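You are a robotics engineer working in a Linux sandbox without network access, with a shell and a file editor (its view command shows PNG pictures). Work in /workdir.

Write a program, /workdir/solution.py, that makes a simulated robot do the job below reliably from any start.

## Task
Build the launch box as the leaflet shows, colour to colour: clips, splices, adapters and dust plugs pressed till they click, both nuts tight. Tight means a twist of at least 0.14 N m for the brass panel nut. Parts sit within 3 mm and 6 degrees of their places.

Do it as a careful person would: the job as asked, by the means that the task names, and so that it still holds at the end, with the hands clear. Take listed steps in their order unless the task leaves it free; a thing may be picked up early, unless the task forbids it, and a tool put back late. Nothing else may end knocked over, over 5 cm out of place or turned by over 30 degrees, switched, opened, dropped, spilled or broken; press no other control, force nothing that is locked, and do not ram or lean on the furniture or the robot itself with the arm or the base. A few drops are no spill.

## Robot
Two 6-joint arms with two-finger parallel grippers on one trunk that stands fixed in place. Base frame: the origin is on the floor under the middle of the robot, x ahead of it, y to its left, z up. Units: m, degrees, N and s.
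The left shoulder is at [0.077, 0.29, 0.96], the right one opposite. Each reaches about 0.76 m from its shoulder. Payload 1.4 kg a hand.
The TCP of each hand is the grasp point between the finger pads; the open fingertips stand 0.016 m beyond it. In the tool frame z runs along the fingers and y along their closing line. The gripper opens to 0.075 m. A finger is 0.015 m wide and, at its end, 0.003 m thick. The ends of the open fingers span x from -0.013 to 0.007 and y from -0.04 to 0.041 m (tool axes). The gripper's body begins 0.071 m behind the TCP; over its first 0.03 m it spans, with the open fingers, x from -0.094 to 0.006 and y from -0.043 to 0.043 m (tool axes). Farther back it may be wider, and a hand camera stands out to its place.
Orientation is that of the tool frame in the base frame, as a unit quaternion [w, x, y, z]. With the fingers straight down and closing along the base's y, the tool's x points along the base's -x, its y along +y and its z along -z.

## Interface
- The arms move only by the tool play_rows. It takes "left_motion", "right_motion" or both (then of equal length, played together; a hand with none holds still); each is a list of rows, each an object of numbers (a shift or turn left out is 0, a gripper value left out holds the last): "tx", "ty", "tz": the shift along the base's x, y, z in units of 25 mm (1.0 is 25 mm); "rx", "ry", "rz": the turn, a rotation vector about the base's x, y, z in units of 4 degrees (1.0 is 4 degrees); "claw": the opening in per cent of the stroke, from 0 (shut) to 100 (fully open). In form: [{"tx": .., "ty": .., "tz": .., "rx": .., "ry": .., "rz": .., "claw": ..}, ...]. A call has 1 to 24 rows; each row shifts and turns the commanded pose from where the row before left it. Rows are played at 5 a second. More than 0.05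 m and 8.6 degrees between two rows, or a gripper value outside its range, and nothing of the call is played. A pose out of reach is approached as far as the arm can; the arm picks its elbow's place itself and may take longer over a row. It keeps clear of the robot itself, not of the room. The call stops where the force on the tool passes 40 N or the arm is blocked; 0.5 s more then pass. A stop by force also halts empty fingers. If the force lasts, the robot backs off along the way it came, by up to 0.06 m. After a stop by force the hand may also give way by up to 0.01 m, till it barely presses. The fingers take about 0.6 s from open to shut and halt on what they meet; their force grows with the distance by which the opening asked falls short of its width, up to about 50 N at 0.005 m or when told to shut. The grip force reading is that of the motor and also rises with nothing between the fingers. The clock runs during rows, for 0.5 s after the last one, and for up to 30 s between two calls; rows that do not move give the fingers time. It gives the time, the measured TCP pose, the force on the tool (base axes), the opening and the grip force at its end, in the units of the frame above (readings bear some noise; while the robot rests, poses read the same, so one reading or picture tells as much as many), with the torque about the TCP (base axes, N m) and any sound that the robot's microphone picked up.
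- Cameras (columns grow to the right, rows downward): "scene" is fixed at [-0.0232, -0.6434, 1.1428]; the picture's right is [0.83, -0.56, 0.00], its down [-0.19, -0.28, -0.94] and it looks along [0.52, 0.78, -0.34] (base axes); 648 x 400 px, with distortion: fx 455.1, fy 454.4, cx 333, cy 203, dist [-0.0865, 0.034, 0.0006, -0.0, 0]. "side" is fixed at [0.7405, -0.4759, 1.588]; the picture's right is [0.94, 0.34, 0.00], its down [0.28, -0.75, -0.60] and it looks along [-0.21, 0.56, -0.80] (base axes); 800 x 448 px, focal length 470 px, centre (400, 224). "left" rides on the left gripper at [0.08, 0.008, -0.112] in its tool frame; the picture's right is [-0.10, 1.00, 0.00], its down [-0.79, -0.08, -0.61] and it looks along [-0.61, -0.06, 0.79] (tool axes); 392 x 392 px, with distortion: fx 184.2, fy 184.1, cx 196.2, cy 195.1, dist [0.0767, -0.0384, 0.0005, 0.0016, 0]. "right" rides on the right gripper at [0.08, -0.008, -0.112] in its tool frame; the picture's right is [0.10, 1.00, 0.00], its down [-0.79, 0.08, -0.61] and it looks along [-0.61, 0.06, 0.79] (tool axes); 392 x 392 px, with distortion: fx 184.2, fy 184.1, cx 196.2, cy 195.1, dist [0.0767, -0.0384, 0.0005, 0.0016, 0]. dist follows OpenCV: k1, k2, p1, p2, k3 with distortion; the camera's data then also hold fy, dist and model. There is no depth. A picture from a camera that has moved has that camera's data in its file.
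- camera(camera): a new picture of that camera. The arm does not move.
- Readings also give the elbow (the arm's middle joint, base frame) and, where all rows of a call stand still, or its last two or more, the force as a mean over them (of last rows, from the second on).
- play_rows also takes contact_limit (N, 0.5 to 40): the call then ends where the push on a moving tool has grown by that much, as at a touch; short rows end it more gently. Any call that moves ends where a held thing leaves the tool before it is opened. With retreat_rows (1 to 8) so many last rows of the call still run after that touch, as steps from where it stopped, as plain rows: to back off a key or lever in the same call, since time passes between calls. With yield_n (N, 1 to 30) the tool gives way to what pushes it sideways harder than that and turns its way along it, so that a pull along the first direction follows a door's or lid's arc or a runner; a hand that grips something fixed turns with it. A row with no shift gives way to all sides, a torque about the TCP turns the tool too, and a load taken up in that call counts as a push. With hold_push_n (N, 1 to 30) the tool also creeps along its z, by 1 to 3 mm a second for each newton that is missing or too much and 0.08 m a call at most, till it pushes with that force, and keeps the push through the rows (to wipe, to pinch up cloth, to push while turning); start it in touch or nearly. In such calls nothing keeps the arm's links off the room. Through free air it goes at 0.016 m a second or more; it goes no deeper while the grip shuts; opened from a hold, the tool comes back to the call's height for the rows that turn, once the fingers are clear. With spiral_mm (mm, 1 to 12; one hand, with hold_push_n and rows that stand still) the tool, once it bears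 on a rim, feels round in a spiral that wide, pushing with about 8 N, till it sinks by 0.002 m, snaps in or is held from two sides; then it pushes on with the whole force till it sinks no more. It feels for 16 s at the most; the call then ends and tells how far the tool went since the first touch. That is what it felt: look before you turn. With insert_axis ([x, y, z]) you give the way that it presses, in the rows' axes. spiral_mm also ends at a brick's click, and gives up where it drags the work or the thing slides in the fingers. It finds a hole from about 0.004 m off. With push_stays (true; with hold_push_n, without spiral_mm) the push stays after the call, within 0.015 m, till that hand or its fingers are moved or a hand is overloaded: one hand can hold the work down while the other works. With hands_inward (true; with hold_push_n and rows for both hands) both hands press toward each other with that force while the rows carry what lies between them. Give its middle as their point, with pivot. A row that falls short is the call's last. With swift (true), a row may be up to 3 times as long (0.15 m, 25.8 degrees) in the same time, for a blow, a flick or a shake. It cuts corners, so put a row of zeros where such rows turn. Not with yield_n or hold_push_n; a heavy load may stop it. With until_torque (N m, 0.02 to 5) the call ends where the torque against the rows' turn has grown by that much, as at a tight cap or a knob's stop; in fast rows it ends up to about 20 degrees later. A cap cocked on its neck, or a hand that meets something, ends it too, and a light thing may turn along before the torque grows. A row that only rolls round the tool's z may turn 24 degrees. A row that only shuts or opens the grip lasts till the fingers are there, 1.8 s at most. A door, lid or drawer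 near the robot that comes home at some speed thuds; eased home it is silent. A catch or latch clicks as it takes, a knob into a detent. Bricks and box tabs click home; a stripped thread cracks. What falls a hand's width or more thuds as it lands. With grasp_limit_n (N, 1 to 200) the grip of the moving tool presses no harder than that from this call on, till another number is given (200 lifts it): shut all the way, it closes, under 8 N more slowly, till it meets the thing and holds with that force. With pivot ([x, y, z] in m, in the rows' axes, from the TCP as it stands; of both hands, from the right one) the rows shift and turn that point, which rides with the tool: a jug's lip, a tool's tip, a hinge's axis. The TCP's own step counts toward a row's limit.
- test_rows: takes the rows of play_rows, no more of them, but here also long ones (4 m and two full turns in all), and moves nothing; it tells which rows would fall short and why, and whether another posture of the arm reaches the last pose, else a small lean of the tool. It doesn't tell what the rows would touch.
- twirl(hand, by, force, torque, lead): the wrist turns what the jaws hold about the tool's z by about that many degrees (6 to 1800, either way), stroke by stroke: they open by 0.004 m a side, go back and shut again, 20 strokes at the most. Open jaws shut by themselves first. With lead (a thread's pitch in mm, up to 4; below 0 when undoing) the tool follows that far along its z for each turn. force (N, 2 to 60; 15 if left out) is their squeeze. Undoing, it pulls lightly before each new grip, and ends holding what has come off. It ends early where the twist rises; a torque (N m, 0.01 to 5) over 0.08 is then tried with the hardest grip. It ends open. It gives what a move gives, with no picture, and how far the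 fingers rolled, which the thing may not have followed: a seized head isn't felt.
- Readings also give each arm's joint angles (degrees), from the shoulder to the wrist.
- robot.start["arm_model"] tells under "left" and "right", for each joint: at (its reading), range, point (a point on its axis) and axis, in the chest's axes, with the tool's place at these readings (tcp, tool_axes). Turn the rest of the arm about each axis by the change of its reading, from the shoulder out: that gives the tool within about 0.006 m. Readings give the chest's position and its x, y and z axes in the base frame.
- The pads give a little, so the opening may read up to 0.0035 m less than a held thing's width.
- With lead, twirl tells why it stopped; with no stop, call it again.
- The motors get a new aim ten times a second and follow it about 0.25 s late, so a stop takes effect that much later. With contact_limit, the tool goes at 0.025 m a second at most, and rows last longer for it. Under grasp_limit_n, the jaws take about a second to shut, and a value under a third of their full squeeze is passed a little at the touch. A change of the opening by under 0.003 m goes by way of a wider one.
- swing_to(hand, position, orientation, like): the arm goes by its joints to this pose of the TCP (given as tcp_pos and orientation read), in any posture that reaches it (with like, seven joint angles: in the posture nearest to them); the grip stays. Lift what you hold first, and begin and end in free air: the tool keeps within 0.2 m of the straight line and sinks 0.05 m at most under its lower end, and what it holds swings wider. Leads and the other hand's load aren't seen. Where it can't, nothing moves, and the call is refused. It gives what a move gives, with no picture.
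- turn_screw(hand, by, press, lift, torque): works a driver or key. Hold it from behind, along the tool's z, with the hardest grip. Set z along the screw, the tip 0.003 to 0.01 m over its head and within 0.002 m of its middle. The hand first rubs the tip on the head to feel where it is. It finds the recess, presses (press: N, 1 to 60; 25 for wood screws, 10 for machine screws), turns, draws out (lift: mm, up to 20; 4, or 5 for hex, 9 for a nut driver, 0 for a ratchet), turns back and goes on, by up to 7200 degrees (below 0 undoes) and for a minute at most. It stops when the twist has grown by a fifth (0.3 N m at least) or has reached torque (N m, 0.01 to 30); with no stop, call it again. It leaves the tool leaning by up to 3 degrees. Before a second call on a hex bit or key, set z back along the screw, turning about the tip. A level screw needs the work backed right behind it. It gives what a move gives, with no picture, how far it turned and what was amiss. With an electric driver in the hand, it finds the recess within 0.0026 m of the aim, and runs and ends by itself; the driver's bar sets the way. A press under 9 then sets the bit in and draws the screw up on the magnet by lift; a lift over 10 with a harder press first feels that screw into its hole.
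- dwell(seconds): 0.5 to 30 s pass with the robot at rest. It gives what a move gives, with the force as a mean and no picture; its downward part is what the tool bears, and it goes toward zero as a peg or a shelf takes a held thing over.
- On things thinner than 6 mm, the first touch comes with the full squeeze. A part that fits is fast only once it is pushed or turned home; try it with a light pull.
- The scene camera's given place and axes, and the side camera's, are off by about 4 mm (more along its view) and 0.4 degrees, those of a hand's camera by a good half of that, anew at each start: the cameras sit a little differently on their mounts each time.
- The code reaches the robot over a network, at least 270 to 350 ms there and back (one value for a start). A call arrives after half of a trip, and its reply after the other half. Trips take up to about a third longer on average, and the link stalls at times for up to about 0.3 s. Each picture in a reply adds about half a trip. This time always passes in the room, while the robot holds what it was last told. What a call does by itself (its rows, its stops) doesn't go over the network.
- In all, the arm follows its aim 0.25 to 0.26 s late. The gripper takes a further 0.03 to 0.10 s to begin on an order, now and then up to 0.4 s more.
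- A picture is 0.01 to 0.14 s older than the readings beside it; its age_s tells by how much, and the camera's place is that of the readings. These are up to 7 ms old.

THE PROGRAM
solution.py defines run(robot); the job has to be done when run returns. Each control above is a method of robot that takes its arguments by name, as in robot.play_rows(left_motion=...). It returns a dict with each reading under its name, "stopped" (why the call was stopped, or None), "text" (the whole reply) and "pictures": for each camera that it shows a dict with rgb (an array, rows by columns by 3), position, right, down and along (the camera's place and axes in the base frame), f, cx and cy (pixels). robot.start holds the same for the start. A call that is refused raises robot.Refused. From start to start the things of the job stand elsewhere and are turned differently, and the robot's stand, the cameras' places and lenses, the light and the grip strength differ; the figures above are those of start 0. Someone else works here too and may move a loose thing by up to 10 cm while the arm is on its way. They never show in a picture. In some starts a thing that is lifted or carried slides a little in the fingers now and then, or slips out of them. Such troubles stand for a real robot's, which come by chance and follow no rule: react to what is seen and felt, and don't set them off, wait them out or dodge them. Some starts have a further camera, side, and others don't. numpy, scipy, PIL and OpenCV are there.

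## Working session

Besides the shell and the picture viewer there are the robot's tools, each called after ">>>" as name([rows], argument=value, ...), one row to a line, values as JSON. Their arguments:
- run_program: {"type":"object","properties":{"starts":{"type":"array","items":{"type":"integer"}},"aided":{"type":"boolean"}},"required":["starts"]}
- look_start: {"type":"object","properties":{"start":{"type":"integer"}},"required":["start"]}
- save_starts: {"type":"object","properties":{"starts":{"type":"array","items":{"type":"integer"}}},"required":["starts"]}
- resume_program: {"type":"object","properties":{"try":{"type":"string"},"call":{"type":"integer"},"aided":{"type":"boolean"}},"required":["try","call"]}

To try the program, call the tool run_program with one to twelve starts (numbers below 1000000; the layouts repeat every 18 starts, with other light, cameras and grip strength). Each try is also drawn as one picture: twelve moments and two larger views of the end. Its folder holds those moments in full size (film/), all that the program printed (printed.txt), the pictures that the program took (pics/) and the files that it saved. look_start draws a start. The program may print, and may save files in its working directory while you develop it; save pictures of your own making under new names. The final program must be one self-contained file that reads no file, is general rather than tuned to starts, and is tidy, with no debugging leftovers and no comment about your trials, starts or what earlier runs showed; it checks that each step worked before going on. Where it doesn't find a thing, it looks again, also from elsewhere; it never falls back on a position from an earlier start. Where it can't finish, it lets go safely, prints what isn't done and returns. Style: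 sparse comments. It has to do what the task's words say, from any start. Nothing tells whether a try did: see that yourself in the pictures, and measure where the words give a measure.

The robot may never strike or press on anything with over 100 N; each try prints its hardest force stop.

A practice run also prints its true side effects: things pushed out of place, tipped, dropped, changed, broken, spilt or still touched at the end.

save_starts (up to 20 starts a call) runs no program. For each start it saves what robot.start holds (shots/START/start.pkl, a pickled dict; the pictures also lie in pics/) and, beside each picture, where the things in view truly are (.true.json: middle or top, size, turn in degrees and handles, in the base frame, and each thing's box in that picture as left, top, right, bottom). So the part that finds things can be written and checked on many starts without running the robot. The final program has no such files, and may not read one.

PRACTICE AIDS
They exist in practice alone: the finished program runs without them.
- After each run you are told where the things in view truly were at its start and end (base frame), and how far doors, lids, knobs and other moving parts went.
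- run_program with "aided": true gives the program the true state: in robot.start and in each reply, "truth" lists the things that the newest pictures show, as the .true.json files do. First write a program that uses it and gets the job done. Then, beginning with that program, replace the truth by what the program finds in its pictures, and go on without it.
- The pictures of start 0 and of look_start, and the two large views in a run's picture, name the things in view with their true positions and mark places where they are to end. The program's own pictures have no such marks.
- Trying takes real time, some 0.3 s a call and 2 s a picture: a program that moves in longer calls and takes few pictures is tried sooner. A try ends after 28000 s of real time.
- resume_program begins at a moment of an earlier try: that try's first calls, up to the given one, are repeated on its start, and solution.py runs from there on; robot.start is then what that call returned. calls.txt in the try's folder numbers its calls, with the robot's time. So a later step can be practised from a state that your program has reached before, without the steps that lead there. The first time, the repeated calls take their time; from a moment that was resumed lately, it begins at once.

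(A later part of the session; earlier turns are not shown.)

```bash
cd /workdir && ls && cat mk.sh && wc -l src/*.py && tail -60 /tmp/f.txt
```

```text
__pycache__
mk.sh
old
pics
runs
shots
solution.py
src
start0
tmp
trace.txt
#!/bin/bash
# usage: mk.sh extra files...
cd /workdir; python3 - "$@" <<'P'
import sys,glob
fs=sorted(glob.glob('src/[a-h]_*.py'))+sys.argv[1:]
open('solution.py','w').write('\n\n\n'.join(open(f).read().strip('\n') for f in fs)+'\n')
P
python3 -m py_compile solution.py && wc -l solution.py
   189 src/a_geom.py
   465 src/b_vision.py
   355 src/c_arm.py
   412 src/d_world.py
   346 src/e_plan.py
   624 src/g_job.py
  2391 total
   [fake] 268 fitted yellow spool
   [fake] 314 fitted orange spool
   [fake] 348 fitted red clip
   [fake] 525 fitted purple splice
   [fake] 682 fitted port panel
   [fake] 750 fitted brass nut
   [fake] 1339 fitted blue adapter
   [fake] 1424 fitted green adapter
   [fake] 1507 fitted beige adapter
   [fake] 1594 fitted teal adapter
   [fake] 1915 fitted blue plug
   [fake] 1958 fitted green plug
   [fake] 2081 fitted beige plug
   [fake] 2168 fitted teal plug
troubles 2 last teal dust plug
FAKE 3 sim 2178 real 69 pics 349 fitted 17 tight [np.False_, np.False_] hits []
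```

```bash
cd /workdir && cat src/g_job.py
```

```text
# ---------------------------------------------------------------- the job

NEWTONS = dict(case=6.0, panel=2.0)
CLOSE_UP, OVERVIEW = (0.18, 0.22, 0.27, 0.32), (0.28, 0.32)
POISE = 7 * MM
FINE = dict(joints=(0, 3, 4, 5), later=(1,))


def tolerances(shift, tilt, yaw):
    return 1 / np.r_[[shift * MM] * 3, rad([tilt, tilt, yaw])]


class Job:
    """The left arm fits all parts; the right one brings those that lie out of its reach."""

    def __init__(self, robot):
        self.rig, self.bench = Rig(), Bench()
        self.left, self.right = Arm(robot, 'left', self.rig), Arm(robot, 'right', self.rig)
        self.active, self.fitted, self.unsure = None, {}, False
        self.rng = np.random.default_rng(0)

    # ------------------------------------------------------------ moving about and looking

    def park(self, arm):
        rest = READY - FREE[0] * SIGN[arm.side] * rad(50)
        arm.sweep(route(self.bench, arm, arm.tool_at(rest, 0), STROKE), STROKE)

    def travel(self, arm, goal, opening=None):
        if self.active is not arm:
            self.park(self.left if arm is self.right else self.right)
            self.active = arm
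        stops = route(self.bench, arm, goal, max(arm.width, opening or 0))
        sag = (arm.lag - arm.stiction)[:, 0]
        arm.sweep([q + sag for q in stops], opening, 0.03 if arm.load else 0.045)

    def look_at(self, arm, target, distances=CLOSE_UP, unlike=None):
        for T in viewpoints(self.bench, arm, target, distances, unlike):
            self.travel(arm, T, STROKE)
            return arm.look()
        return None

    def arms_for(self, X):
        return sorted((self.left, self.right), key=lambda a: norm(X - a.base) - 0.1 * (a is self.left and norm(X - a.base) < 0.62))

    def scan(self, arm):
        """Views that between them show the arm's side of the table twice."""
        X = CELLS[::4, ::4].reshape(-1, 3)
        X = X[(abs(X[:, 0] - 0.52) < 0.23) & (abs(X[:, 1] - 0.13) < 0.55) & (SIGN[arm.side] * (X[:, 1] - 0.04) < 0)]
        need, near = np.full(len(X), 2), np.exp(-(norm(X[:, None] - X, axis=2) / 0.1) ** 2)
        for _ in range(14):
            gain = (need > 0) * (near @ np.maximum(need, 0))
            if gain.max() < 5:
                return
            target = X[np.argmax(gain * self.rng.uniform(0.8, 1, len(X)) / (0.5 + norm(X - arm.tool[:3, 3], axis=1)))]
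            view = self.look_at(arm, target, OVERVIEW)
            need[norm(X - target, axis=1) < 0.03] = 0
            if view:
                yield view
                eye, view.hidden = view.T[:3, 3], grown(view.hand, 10)
                need -= view.shows(view.pixel(X), 12) & (norm(X - eye, axis=1) < 0.38) & self.bench.open_to(eye, X, 0.02)

    def calibrate(self, arm, count):
        views, taken = [], 0
        for _ in range(3):
            for T in calibration_poses(arm, self.bench.case.centre, max(count - taken, 2), self.rng):
                self.travel(arm, T, STROKE)
                views.append(arm.look())
                taken += self.bench.calibrate(views[-1])
            if taken >= count - 1:
                return views
        raise Trouble(f'the {arm.side} hand does not see the case well')

    def survey(self):
        bench, views = self.bench, []
        for arm in (self.left, self.right):
            for view in self.scan(arm):
                bench.calibrate(view)
                views.append(view)
            if bench.case.local is not None:
                views += self.calibrate(arm, 7)
        if len(bench.frames) < 2:
            raise Trouble('the case or the panel is not to be seen')
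        for view in views:
            view.arm.locate(view)
        for frame in bench.frames:
            frame.put(self.rig.place(frame.kind))
        bench.chart(views)
        for view in views:
            bench.notice(view)

    def search(self):
        """Looks over the whole table again, pausing after each view."""
        self.bench.strays = []
        for arm in sorted((self.left, self.right), key=lambda a: a is not self.active):
            for view in self.scan(arm):
                for frame in self.bench.frames[1 if self.bench.shut else 0:]:
                    self.bench.track(view, frame, least=200)
                self.bench.notice(view)
                yield view

    def locate(self, frame):
        """Takes a good look at case or panel; returns its pose as seen."""
        tried = np.full(3, np.inf)
        for _ in itertools.chain([None], self.search(), self.search()):
            if norm(frame.centre - tried) > 0.01:
                arm, view, tried = self.arms_for(frame.centre)[0], None, frame.centre
                for _ in range(3):
                    view = self.look_at(arm, frame.centre + UP * frame.form.size[2] / 2, (0.22, 0.27, 0.32), view)
                    T = view and self.bench.track(view, frame)
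                    if T is not None:
                        self.bench.notice(view)
                        return T
        raise Trouble(f'the {frame.kind} is not to be seen')

    def inspect(self, part):
        """Takes two close looks at a part and its neighbours; forgets it if it is not there."""
        bench, centre = self.bench, part.centre
        for arm in self.arms_for(centre):
            first = self.look_at(arm, centre)
            second = first and self.look_at(arm, centre, unlike=first)
            if second:
                for view in (first, second):
                    bench.notice(view)
                if part in bench.parts and bench.identify(part, [first, second]):
                    for other in bench.loose:
                        if not other.known and other.spacing(part.centre) < part.girth + 0.035:
                            bench.identify(other, [first, second])
                    return True
                break
        if part in bench.parts:
            bench.parts.remove(part)
            if second and bench.blob_of(second, part):
                bench.strays.append((part.hue, centre))
        return False

    def find(self, step):
        bench = self.bench
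        if step.kind == 'panel':
            self.locate(bench.panel)
            return bench.panel
        for searches in range(3):
            for _ in self.search() if searches else [None]:
                for _ in range(8):
                    likely = [p for p in bench.loose if p.hue == step.hue and p.doubt(step.kind) < 4 + 2 * searches]
                    if not likely:
                        break
                    part = min(likely, key=lambda p: p.doubt(step.kind) + 3 * norm(p.centre - self.left.base))
                    if self.inspect(part) and part.kind == step.kind:
                        return part
            for part in bench.loose:
                part.known &= part.hue != step.hue or not searches
        raise Trouble(f'no loose {step.kind} of that colour is to be seen')

    # ------------------------------------------------------------ picking and placing

    def lower(self, arm, goal):
        """From poised to the goal; returns how far above it the hand has stayed."""
        weight = tolerances(0.7, 1.5, 2)
        arm.settle(goal, weight=weight, tolerance=1.3, tries=3, **FINE)
        for _ in range(3):
            height = arm.tool[2, 3] - goal[2, 3]
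            if not -1.5 * MM < height < 0.9 * MM:
                arm.dip(height - 0.2 * MM)
        return arm.tool[2, 3] - goal[2, 3]

    def poise(self, arm, goal, grip=np.eye(4)):
        """Brings the hand to where a dip ends at the goal."""
        above = arm.above(goal @ inv(grip), POISE)
        arm.glide(above)
        arm.settle(above @ grip, grip, tolerances(3, 4, 6), tries=3)

    def sight(self, arm, thing):
        """Corrects a thing's pose by a new look, which must show it about where it was."""
        before, view = thing.T, arm.look()
        if thing.kind in SHAPE:
            seen = not self.bench.in_plain_sight(view.T[:3, 3], thing.centre, 4 * MM) or self.bench.refit(view, thing)
        else:
            seen = self.bench.track(view, thing, least=60) is not None
        if not seen or apart(before, thing.T, 0.012, 15) > 1:
            self.bench.notice(view)
            raise Trouble(f'the {thing.kind} is not where it was')

    def rise(self, arm, height=0.035):
        goal = shifted(arm.tool, UP * min(height, TABLE + 0.13 - arm.tool[2, 3]))
        if goal[2, 3] - arm.tool[2, 3] > 5 * MM:
            arm.glide(goal, free_air=False)
        if goal[2, 3] - arm.tool[2, 3] > 0.012:
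            arm.dip(arm.tool[2, 3] - goal[2, 3])
        arm.clear = True

    def approach(self, arm, thing, tool, opening):
        """Poises the hand over a thing, looking twice on the way; returns the tool's pose, corrected."""
        relative = inv(thing.T) @ tool
        over = thing.hull[:, 2].max() + 0.018 - apply(tool, [0, 0, TIP])[2]
        hover = shifted(tool, UP * over)
        self.travel(arm, hover if arm.strain(hover) < np.inf else arm.above(tool, over), opening)
        self.sight(arm, thing)
        goal = thing.T @ relative
        if abs(gap(arm.tool, goal)[:3] @ goal[:3, 1]) > 2.5 * MM:
            arm.glide(shifted(goal, UP * over))
        self.poise(arm, goal)
        self.sight(arm, thing)
        return thing.T @ relative

    def close_on(self, arm, thing, grasp):
        goal = self.approach(arm, thing, grasp.tool, grasp.opening)
        thing.failed.append(grasp.tool)
        if self.lower(arm, goal) > 3 * MM:
            raise Trouble(f'the fingers do not get down beside the {thing.kind}')
        arm.settle(goal, weight=tolerances(1.5, 90, 4), tries=1, joints=(0, 5))
        arm.relax()
        arm.grip(0, grasp_limit_n=35 if thing.kind in SHAPE else 200)
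        if arm.width < max(0.5 * grasp.width, grasp.width - 6 * MM):
            raise Trouble(f'the fingers have missed the {thing.kind}')
        thing.failed = []

    def take(self, arm, thing, grasp):
        self.close_on(arm, thing, grasp)
        view = arm.look()
        if thing.kind in SHAPE:
            thing.put(pinched(thing, arm.tool, grasp.grip))
            self.bench.refit(view, thing)
        else:
            self.bench.track(view, thing, least=60, search=False)
        thing.local, thing.on = inv(arm.tool) @ thing.T, arm
        thing.taken = self.in_hand(view, thing) if thing.kind in SHAPE else None
        arm.load, arm.weight, arm.held_width = thing, NEWTONS.get(thing.kind, 0.0), arm.width
        self.rise(arm)
        self.feel(arm)

    def feel(self, arm):
        if arm.width < 0.5 * arm.held_width:
            raise Trouble(f'the {arm.load.kind} has slipped out')

    def let_go(self, arm, by):
        arm.relax()
        arm.grip(min(arm.width + by, STROKE))
        self.rise(arm)

    def release(self, arm, on=None, local=None):
        """Opens the hand and lifts it off; the load stays where it is, or in its seat on a frame."""
        thing = arm.load
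        thing.local, thing.on = thing.T if on is None else local, on
        arm.load, arm.weight = None, 0.0
        self.let_go(arm, 0.008 if on else 0.012)

    def in_hand(self, view, part):
        """The held part's pose in the tool's frame as the view has it, or None."""
        kept = part.local
        seen = self.bench.refit(view, part, rise=3, turns=[] if part.form.lathed else [view.tool[:3, 1]])
        found, part.local = part.local, kept
        return found if seen else None

    def follow(self, view, part):
        """Allows for a held part's sliding in the fingers; tells whether it still sits well in them."""
        now, middle = self.in_hand(view, part), pose(p=part.form.middle)
        if now is None or part.taken is None:
            return now is not None
        before = part.taken
        if apart(before @ middle, now @ middle, 1.8 * MM, 9) > 1:
            part.local, part.taken = now @ inv(before) @ part.local, now
        return apart(before @ middle, now @ middle, 5 * MM, 14) < 1

    def set_down(self, arm, goal):
        bench, thing = self.bench, arm.load
        tool = goal @ inv(thing.local)
        self.travel(arm, shifted(tool, UP * 0.04))
        self.feel(arm)
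        view = arm.look()
        if thing.kind in SHAPE:
            self.follow(view, thing)
        bench.notice(view)
        footprint = apply(goal, outline(thing))
        if any(t.spacing(footprint).min() < 4 * MM for t in bench.loose):
            raise Trouble(f'the place for the {thing.kind} is not free')
        tool = shifted(tool, UP * (TABLE - apply(tool, np.r_[apply(thing.local, thing.form.hull), FINGER_PAIR])[:, 2].min()))
        arm.glide(arm.above(tool, POISE), free_air=not arm.weight)
        if arm.weight:
            arm.weight = 0.0
            arm.glide(tool, free_air=False)
        self.lower(arm, shifted(tool, -UP * 0.7 * MM))
        self.release(arm)
        if tilt_of(thing.T) < rad(25):
            thing.put(flat(*thing.T[:2, 3], yaw_of(thing.T)))

    def make_way(self, thing, grasp):
        """Moves a part that lies on the thing or hinders the grasp; tells whether there was one."""
        riders = [p for p in self.bench.loose if p is not thing and p.known and p.lift > thing.lift + 4 * MM
                  and clearance(p.centre[None] - UP * (p.centre[2] - TABLE - p.lift), thing, 0.01) < 6 * MM]
        other = riders[0] if riders else grasp.blocker
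        if other and self.inspect(other):
            self.shift(other, aside=True, patient=False)
        return other is not None

    def draw_near(self, thing):
        """Bears on a thing that is too far off for a good grasp and slides it toward the robot."""
        arm = min((self.left, self.right), key=lambda a: norm(thing.centre - a.base))
        tool, shift = drawing(self.bench, arm, thing)
        thing.draws += 1
        pressed = shifted(self.approach(arm, thing, tool, 0.0), -UP * (0.02 if thing is self.bench.panel else 0.008))
        arm.settle(pressed, weight=tolerances(1, 4, 6), tries=2, **FINE)
        arm.dip(arm.tool[2, 3] - pressed[2, 3])
        arm.glide(shifted(pressed, shift), 0.005, False, pressed)
        self.rise(arm)
        thing.put(shifted(thing.T, shift / 2))
        self.bench.notice(self.look_at(arm, thing.centre) or arm.look())

    def shift(self, thing, aside=False, patient=True):
        """Sets a thing down where the left arm can work with it; a patient shift first clears the way."""
        bench = self.bench
        holds = [(arm, g) for arm in (self.left, self.right) for g in grasps(bench, arm, thing, 40)]
        far = min(norm((thing.centre - arm.base)[:2]) for arm in (self.left, self.right))
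        low = thing.hull[:, 2].max() < TABLE + 0.015
        if thing is not bench.case and (far > 0.63 and not holds or far > (0.665 if low else 0.695) and thing.draws < 2):
            return self.draw_near(thing)
        move = transfer(bench, self.left, holds, thing, self.rng, aside)
        if patient and self.make_way(thing, move.grasp):
            return
        if thing.kind not in SHAPE:
            relative = inv(thing.T) @ move.grasp.tool
            self.clear(Thing('place', T=move.goal, form=thing.form), thing)
            move = move._replace(grasp=move.grasp._replace(tool=thing.T @ relative))
        self.take(move.arm, thing, move.grasp)
        self.set_down(move.arm, move.goal)
        if thing.kind not in SHAPE and apply(self.locate(thing), outline(thing))[:, 2].max() > TABLE + 8 * MM:
            with bench.keeping_off(Thing('place', T=thing.T, form=thing.form)) as place:
                self.shift(thing)
            bench.notice(self.look_at(self.left, place.centre, OVERVIEW) or self.left.look())

    def clear(self, place, owner):
        bench = self.bench
        with bench.keeping_off(place):
            for _ in range(12):
                blocking = [t for t in bench.loose + [bench.panel] if t is not owner and not t.on
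                            and place.spacing(apply(t.T, outline(t))).min() < 0.012]
                if not blocking:
                    return
                if blocking[0] is bench.panel:
                    self.locate(bench.panel)
                if blocking[0] is bench.panel or self.inspect(blocking[0]):
                    self.shift(blocking[0], aside=True)
        raise Trouble(f'no place can be cleared for the {owner.kind}')

    def slide_case(self):
        """Slides the shut case back within reach by the panel's handle."""
        bench, arm, case = self.bench, self.left, self.bench.case
        spots, costs = places(bench, case, self.rng, False)
        costs += norm(spots[:, :2] - case.T[:2, 3], axis=1) / 0.01 + abs(wrap(spots[:, 2] - yaw_of(case.T))) / rad(5)
        goal = flat(*spots[costs.argmin()])
        self.clear(Thing('place', T=goal, form=CASE), case)
        self.locate(case)
        options = [(g.cost + arm.strain(goal @ inv(case.T) @ g.tool), g) for g in grasps(bench, arm, bench.panel, 20, True)]
        if not options:
            raise Trouble('the handle is out of reach')
        self.close_on(arm, bench.panel, min(options, key=lambda o: o[0])[1])
        grip = inv(arm.tool) @ case.T
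        aim = goal @ inv(grip)
        for _ in range(2):
            arm.glide(aim, 0.005, False)
            aim = shifted(aim, (goal - arm.tool @ grip)[:3, 3] * [1, 1, 0])
        case.put(flat(*(arm.tool @ grip)[:2, 3], yaw_of(arm.tool @ grip)))
        self.let_go(arm, 0.012)

    def case_at_hand(self):
        seats = apply(self.bench.case.T, [s.seat[:3, 3] for s in STEPS])
        reach = norm((seats - self.left.base)[:, :2], axis=1)
        return reach.min() > 0.325 and reach.max() < 0.465

    def bring_case(self):
        bench = self.bench
        self.locate(bench.case)
        for _ in range(4):
            if self.case_at_hand():
                return
            if bench.shut:
                self.slide_case()
            else:
                self.shift(bench.case)
            self.locate(bench.case)
        raise Trouble('the case does not get within reach')

    def prepare(self):
        """Brings the case to hand and calibrates the left arm there."""
        self.bring_case()
        for frame in self.bench.frames:
            self.rig.reset(frame.kind, frame.T)
        for view in self.calibrate(self.left, 5):
            self.bench.notice(view)

    def fetch(self, step):
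        """Gets the step's part into the left hand, held so that it can go into its seat."""
        bench, arm = self.bench, self.left
        for _ in range(9):
            thing = self.find(step)
            grasp = direct(bench, arm, thing, step)
            if grasp is None:
                self.shift(thing)
            elif not self.make_way(thing, grasp):
                if thing is bench.panel:
                    self.travel(arm, shifted(bench.case.T @ step.seat @ inv(grasp.grip), UP * 0.035), STROKE)
                    self.seat_frame(bench.case)
                return self.take(arm, thing, grasp)
        raise Trouble(f'the {step.kind} does not get within reach')

    # ------------------------------------------------------------ fitting

    def seat_frame(self, frame, view=None):
        """The pose of case or panel as the left hand sees it from where it is."""
        arm = self.left
        if arm.load is self.bench.panel:
            M, score, _ = self.bench.spot(view or arm.look(), arm.load, [3 * MM] * 3 + [rad(3)] * 3, 60, False)
            if score < 0.58:
                raise Trouble('the panel has moved in the fingers')
            arm.load.local = arm.mount() @ M
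            return frame.T
        before = frame.T
        F = self.bench.track(view or arm.look(), frame, least=60)
        if F is None or apart(before, F, 0.02, 12) > 1:
            raise Trouble(f'the {frame.kind} is not where it was')
        return F

    def fit(self, step):
        """Feels for the seat with light touches, guided by the camera, and sends the part home."""
        arm, frame = self.left, getattr(self.bench, step.frame)
        thing, entry = arm.load, ENTRY[step.kind] * MM
        seat = seating(self.bench, arm, step, thing.local, arm.width)[1]
        if seat is None:
            raise Trouble(f'the seat of the {step.kind} is out of reach')
        mouth = shifted(seat, UP * entry)
        over = max(0.02, TABLE + 0.064 - (frame.T @ mouth)[2, 3])
        self.travel(arm, shifted(frame.T @ mouth, UP * over) @ inv(thing.local))
        self.feel(arm)
        view = arm.look()
        if thing.kind in SHAPE and not self.follow(view, thing):
            raise Trouble(f'the {step.kind} has moved in the fingers')
        F = self.seat_frame(frame, view)
        if over > 0.025:
            arm.glide(shifted(F @ mouth, UP * over) @ inv(thing.local))
        weight = tolerances(0.35, *((1.0, 0.25) if thing.kind == 'panel' else (1.3, 15 if thing.form.lathed else 1.2)))
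        touches, clicks, poised = [], arm.clicks, False
        for _ in range(14):
            tried = [(T @ thing.local - mouth)[:2, 3] / MM for T in touches]
            aim = shifted(mouth, np.r_[next_offset(tried, PLAY[step.kind]), 0] * MM)
            if not poised:
                self.poise(arm, F @ aim, thing.local)
                F = self.seat_frame(frame)
            arm.settle(F @ aim, thing.local, weight, 1.0, 4, **FINE)
            arm.dip(thing.T[2, 3] - (F @ aim)[2, 3] + (0.012 if arm.weight else 0.007), thing.local)
            F = self.seat_frame(frame)
            touches.append(inv(F) @ arm.tool)
            sunk = (mouth - touches[-1] @ thing.local)[2, 3]
            self.touched(step, aim, mouth, touches, sunk)
            if self.send_home(step, F @ seat, sunk, len(touches), clicks):
                self.fitted[step.name] = thing
                return self.release(arm, frame, shifted(seat, UP * entry * (step.kind == 'nut')))
            self.feel(arm)
            poised = self.back_off(F @ mouth)
            if abs(sunk) < 2.5 * MM and len(touches) == 1 and thing.kind in SHAPE and thing.kind != 'splice':
                ray = unit(thing.local[:3, 3] - arm.camera[:3, 3])
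                thing.local = shifted(thing.local, -0.7 * sunk * ray / ray[2])
        raise Trouble(f'the {step.kind} does not go in')

    def touched(self, *a):
        pass

    def back_off(self, mouth):
        """Lifts the part off its seat; tells whether it is still poised over it."""
        arm = self.left
        for _ in range(3):
            height = arm.load.T[2, 3] - mouth[2, 3]
            if height < 3.5 * MM:
                arm.dip(height - 0.8 * POISE, arm.load.local)
        return norm(arm.correction(mouth, arm.load.local, tolerances(1, 1, 90), (), (1,))[1] / [4 * MM, 4 * MM, 1, 0.04, 0.04, 9]) < 1

    def holds_fast(self):
        """Tries the held part with a light pull."""
        arm = self.left
        arm.relax()
        before = arm.tool[2, 3]
        arm.dip(-6 * MM, arm.load.local)
        fast = arm.tool[2, 3] - before < 2.5 * MM
        if fast:
            arm.relax()
        return fast

    def send_home(self, step, seat, sunk, touches, clicks):
        arm, thing = self.left, self.left.load

        def short():
            return thing.T[2, 3] - seat[2, 3]

        if step.kind == 'nut':
            start = shifted(arm.tool, -UP * 4 * MM)
            axis = thing.T[:3, 3]
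            arm.roll(start, -STROKE_ANGLE, axis)
            if self.holds_fast():
                return True
            arm.roll(shifted(turned(start, -UP * STROKE_ANGLE, axis), UP * 0.014), STROKE_ANGLE, axis)
            return False
        if step.kind in ('spool', 'panel'):
            if sunk > 2.5 * MM:
                arm.weight = 0.0
                arm.glide(shifted(arm.tool, -UP * short()), free_air=False)
                arm.weight = NEWTONS.get(step.kind, 0.0)
            return short() < (2 * MM if step.kind == 'panel' else 0.012)
        if sunk > 2 * MM or step.kind in ('clip', 'splice') and (touches < 5 or sunk > MM):
            for force in (15, 25):
                if arm.clicks == clicks and (force == 15 or short() < 0.6 * ENTRY[step.kind] * MM + MM):
                    arm.push(force)
            arm.relax()
            return arm.clicks > clicks or short() < 2.5 * MM and self.holds_fast()
        return arm.clicks > clicks

    def tighten(self, step):
        """Runs a started nut down, stroke by stroke, till the thread is used up and the twist stays firm."""
        arm, nut, firm = self.left, self.fitted[step.name], 0

        def start_at(F, yaw):
            return hand_at((F @ nut.local)[:3, 3] + UP * 8 * MM, yaw, 0)

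        def off_start(yaw):
            q = arm.solve(start_at(self.bench.case.T, yaw))
            return np.inf if q is None else abs(q[5] - STROKE_START)

        yaw = min(rad(range(0, 360, 3)), key=off_start)
        self.travel(arm, shifted(start_at(self.bench.case.T, yaw), UP * 0.025), 0.036)
        self.poise(arm, start_at(self.seat_frame(self.bench.case), yaw))
        for _ in range(20):
            F = self.seat_frame(self.bench.case)
            start, axis = start_at(F, yaw), (F @ nut.local)[:3, 3]
            arm.settle(start, weight=tolerances(1.2, 2, 10), tries=2)
            arm.relax()
            arm.grip(0, grasp_limit_n=30)
            if arm.width < 0.016:
                self.bench.parts.remove(self.fitted.pop(step.name))
                raise Trouble('the nut has come off its stud')
            late, before = nut.turned > THREAD - rad(350), arm.q[5]
            reply = arm.roll(start, -STROKE_ANGLE, axis, until_torque=0.18 if late else 0.4)
            angle = arm.q[5] - before
            self.stroked(nut, angle, reply)
            nut.turned += angle
            nut.local = shifted(step.seat, UP * ENTRY['nut'] * MM * max(0.0, 1 - nut.turned / THREAD))
            firm = firm + 1 if late and reply['stopped'] and (not firm or angle < rad(45)) else 0
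            if firm == 3:
                return self.let_go(arm, 0.015)
            arm.relax()
            arm.grip(0.036)
            arm.roll(turned(start, -UP * angle, axis), angle, axis, pace=0.12, swift=True)
        raise Trouble('the nut does not get tight')

    def stroked(self, *a):
        pass

    def check_panel(self):
        bench, view = self.bench, self.left.look()
        M, score, _ = bench.spot(view, bench.panel, [5 * MM] * 3 + [rad(3)] * 3, 60, False)
        T = view.T @ M
        if score > 0.58 and apply(T, outline(bench.panel))[:, 2].max() > TABLE + (LEDGE + 4) * MM:
            bench.panel.on, bench.panel.local = None, flat(*T[:2, 3], yaw_of(T), T[2, 3])
            del self.fitted[PANEL_STEP.name]
            raise Trouble('the panel is not down on its ledges')

    # ------------------------------------------------------------ the whole

    def do(self, step):
        if self.unsure or not self.case_at_hand():
            self.bring_case()
        if step.name not in self.fitted:
            self.fetch(step)
            self.fit(step)
        if step.kind == 'panel':
            self.check_panel()
        if step.kind == 'nut':
            self.tighten(step)

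    def recover(self):
        """Frees both hands, setting down what they hold."""
        for arm in (self.left, self.right):
            thing = arm.load
            if thing:
                arm.grip(0)
                if arm.width < 0.5 * arm.held_width:
                    thing.local, thing.on = flat(*thing.T[:2, 3], yaw_of(thing.T)), None
                    arm.load, arm.weight = None, 0.0
                else:
                    self.rise(arm)
                    grasp = Grasp(0, arm.tool, thing.local, arm.width + 0.012, arm.width, None)
                    self.set_down(arm, transfer(self.bench, self.left, [(arm, grasp)], thing, self.rng).goal)
            if arm.tool[2, 3] < TABLE + 0.11 and not arm.clear:
                self.let_go(arm, max(0.008, 0.02 - arm.width))

    def persist(self, action, *arguments):
        for tries_left in range(7, -1, -1):
            try:
                self.recover()
                action(*arguments)
                self.unsure = False
                return
            except Trouble as trouble:
                self.unsure = True
                print(f'Trying again: {trouble}.' if tries_left else f'Giving up: {trouble}.')
                if not tries_left:
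                    raise

    def withdraw(self):
        for arm in (self.left, self.right):
            self.park(arm)

    def build(self):
        todo = list(STEPS)
        try:
            self.persist(self.survey)
            self.persist(self.prepare)
            while todo:
                self.persist(self.do, todo[0])
                todo.pop(0)
        except Trouble:
            print('Not done:', ', '.join(step.name for step in todo))
        with contextlib.suppress(Trouble):
            self.persist(self.withdraw)


def run(robot):
    Job(robot).build()
```

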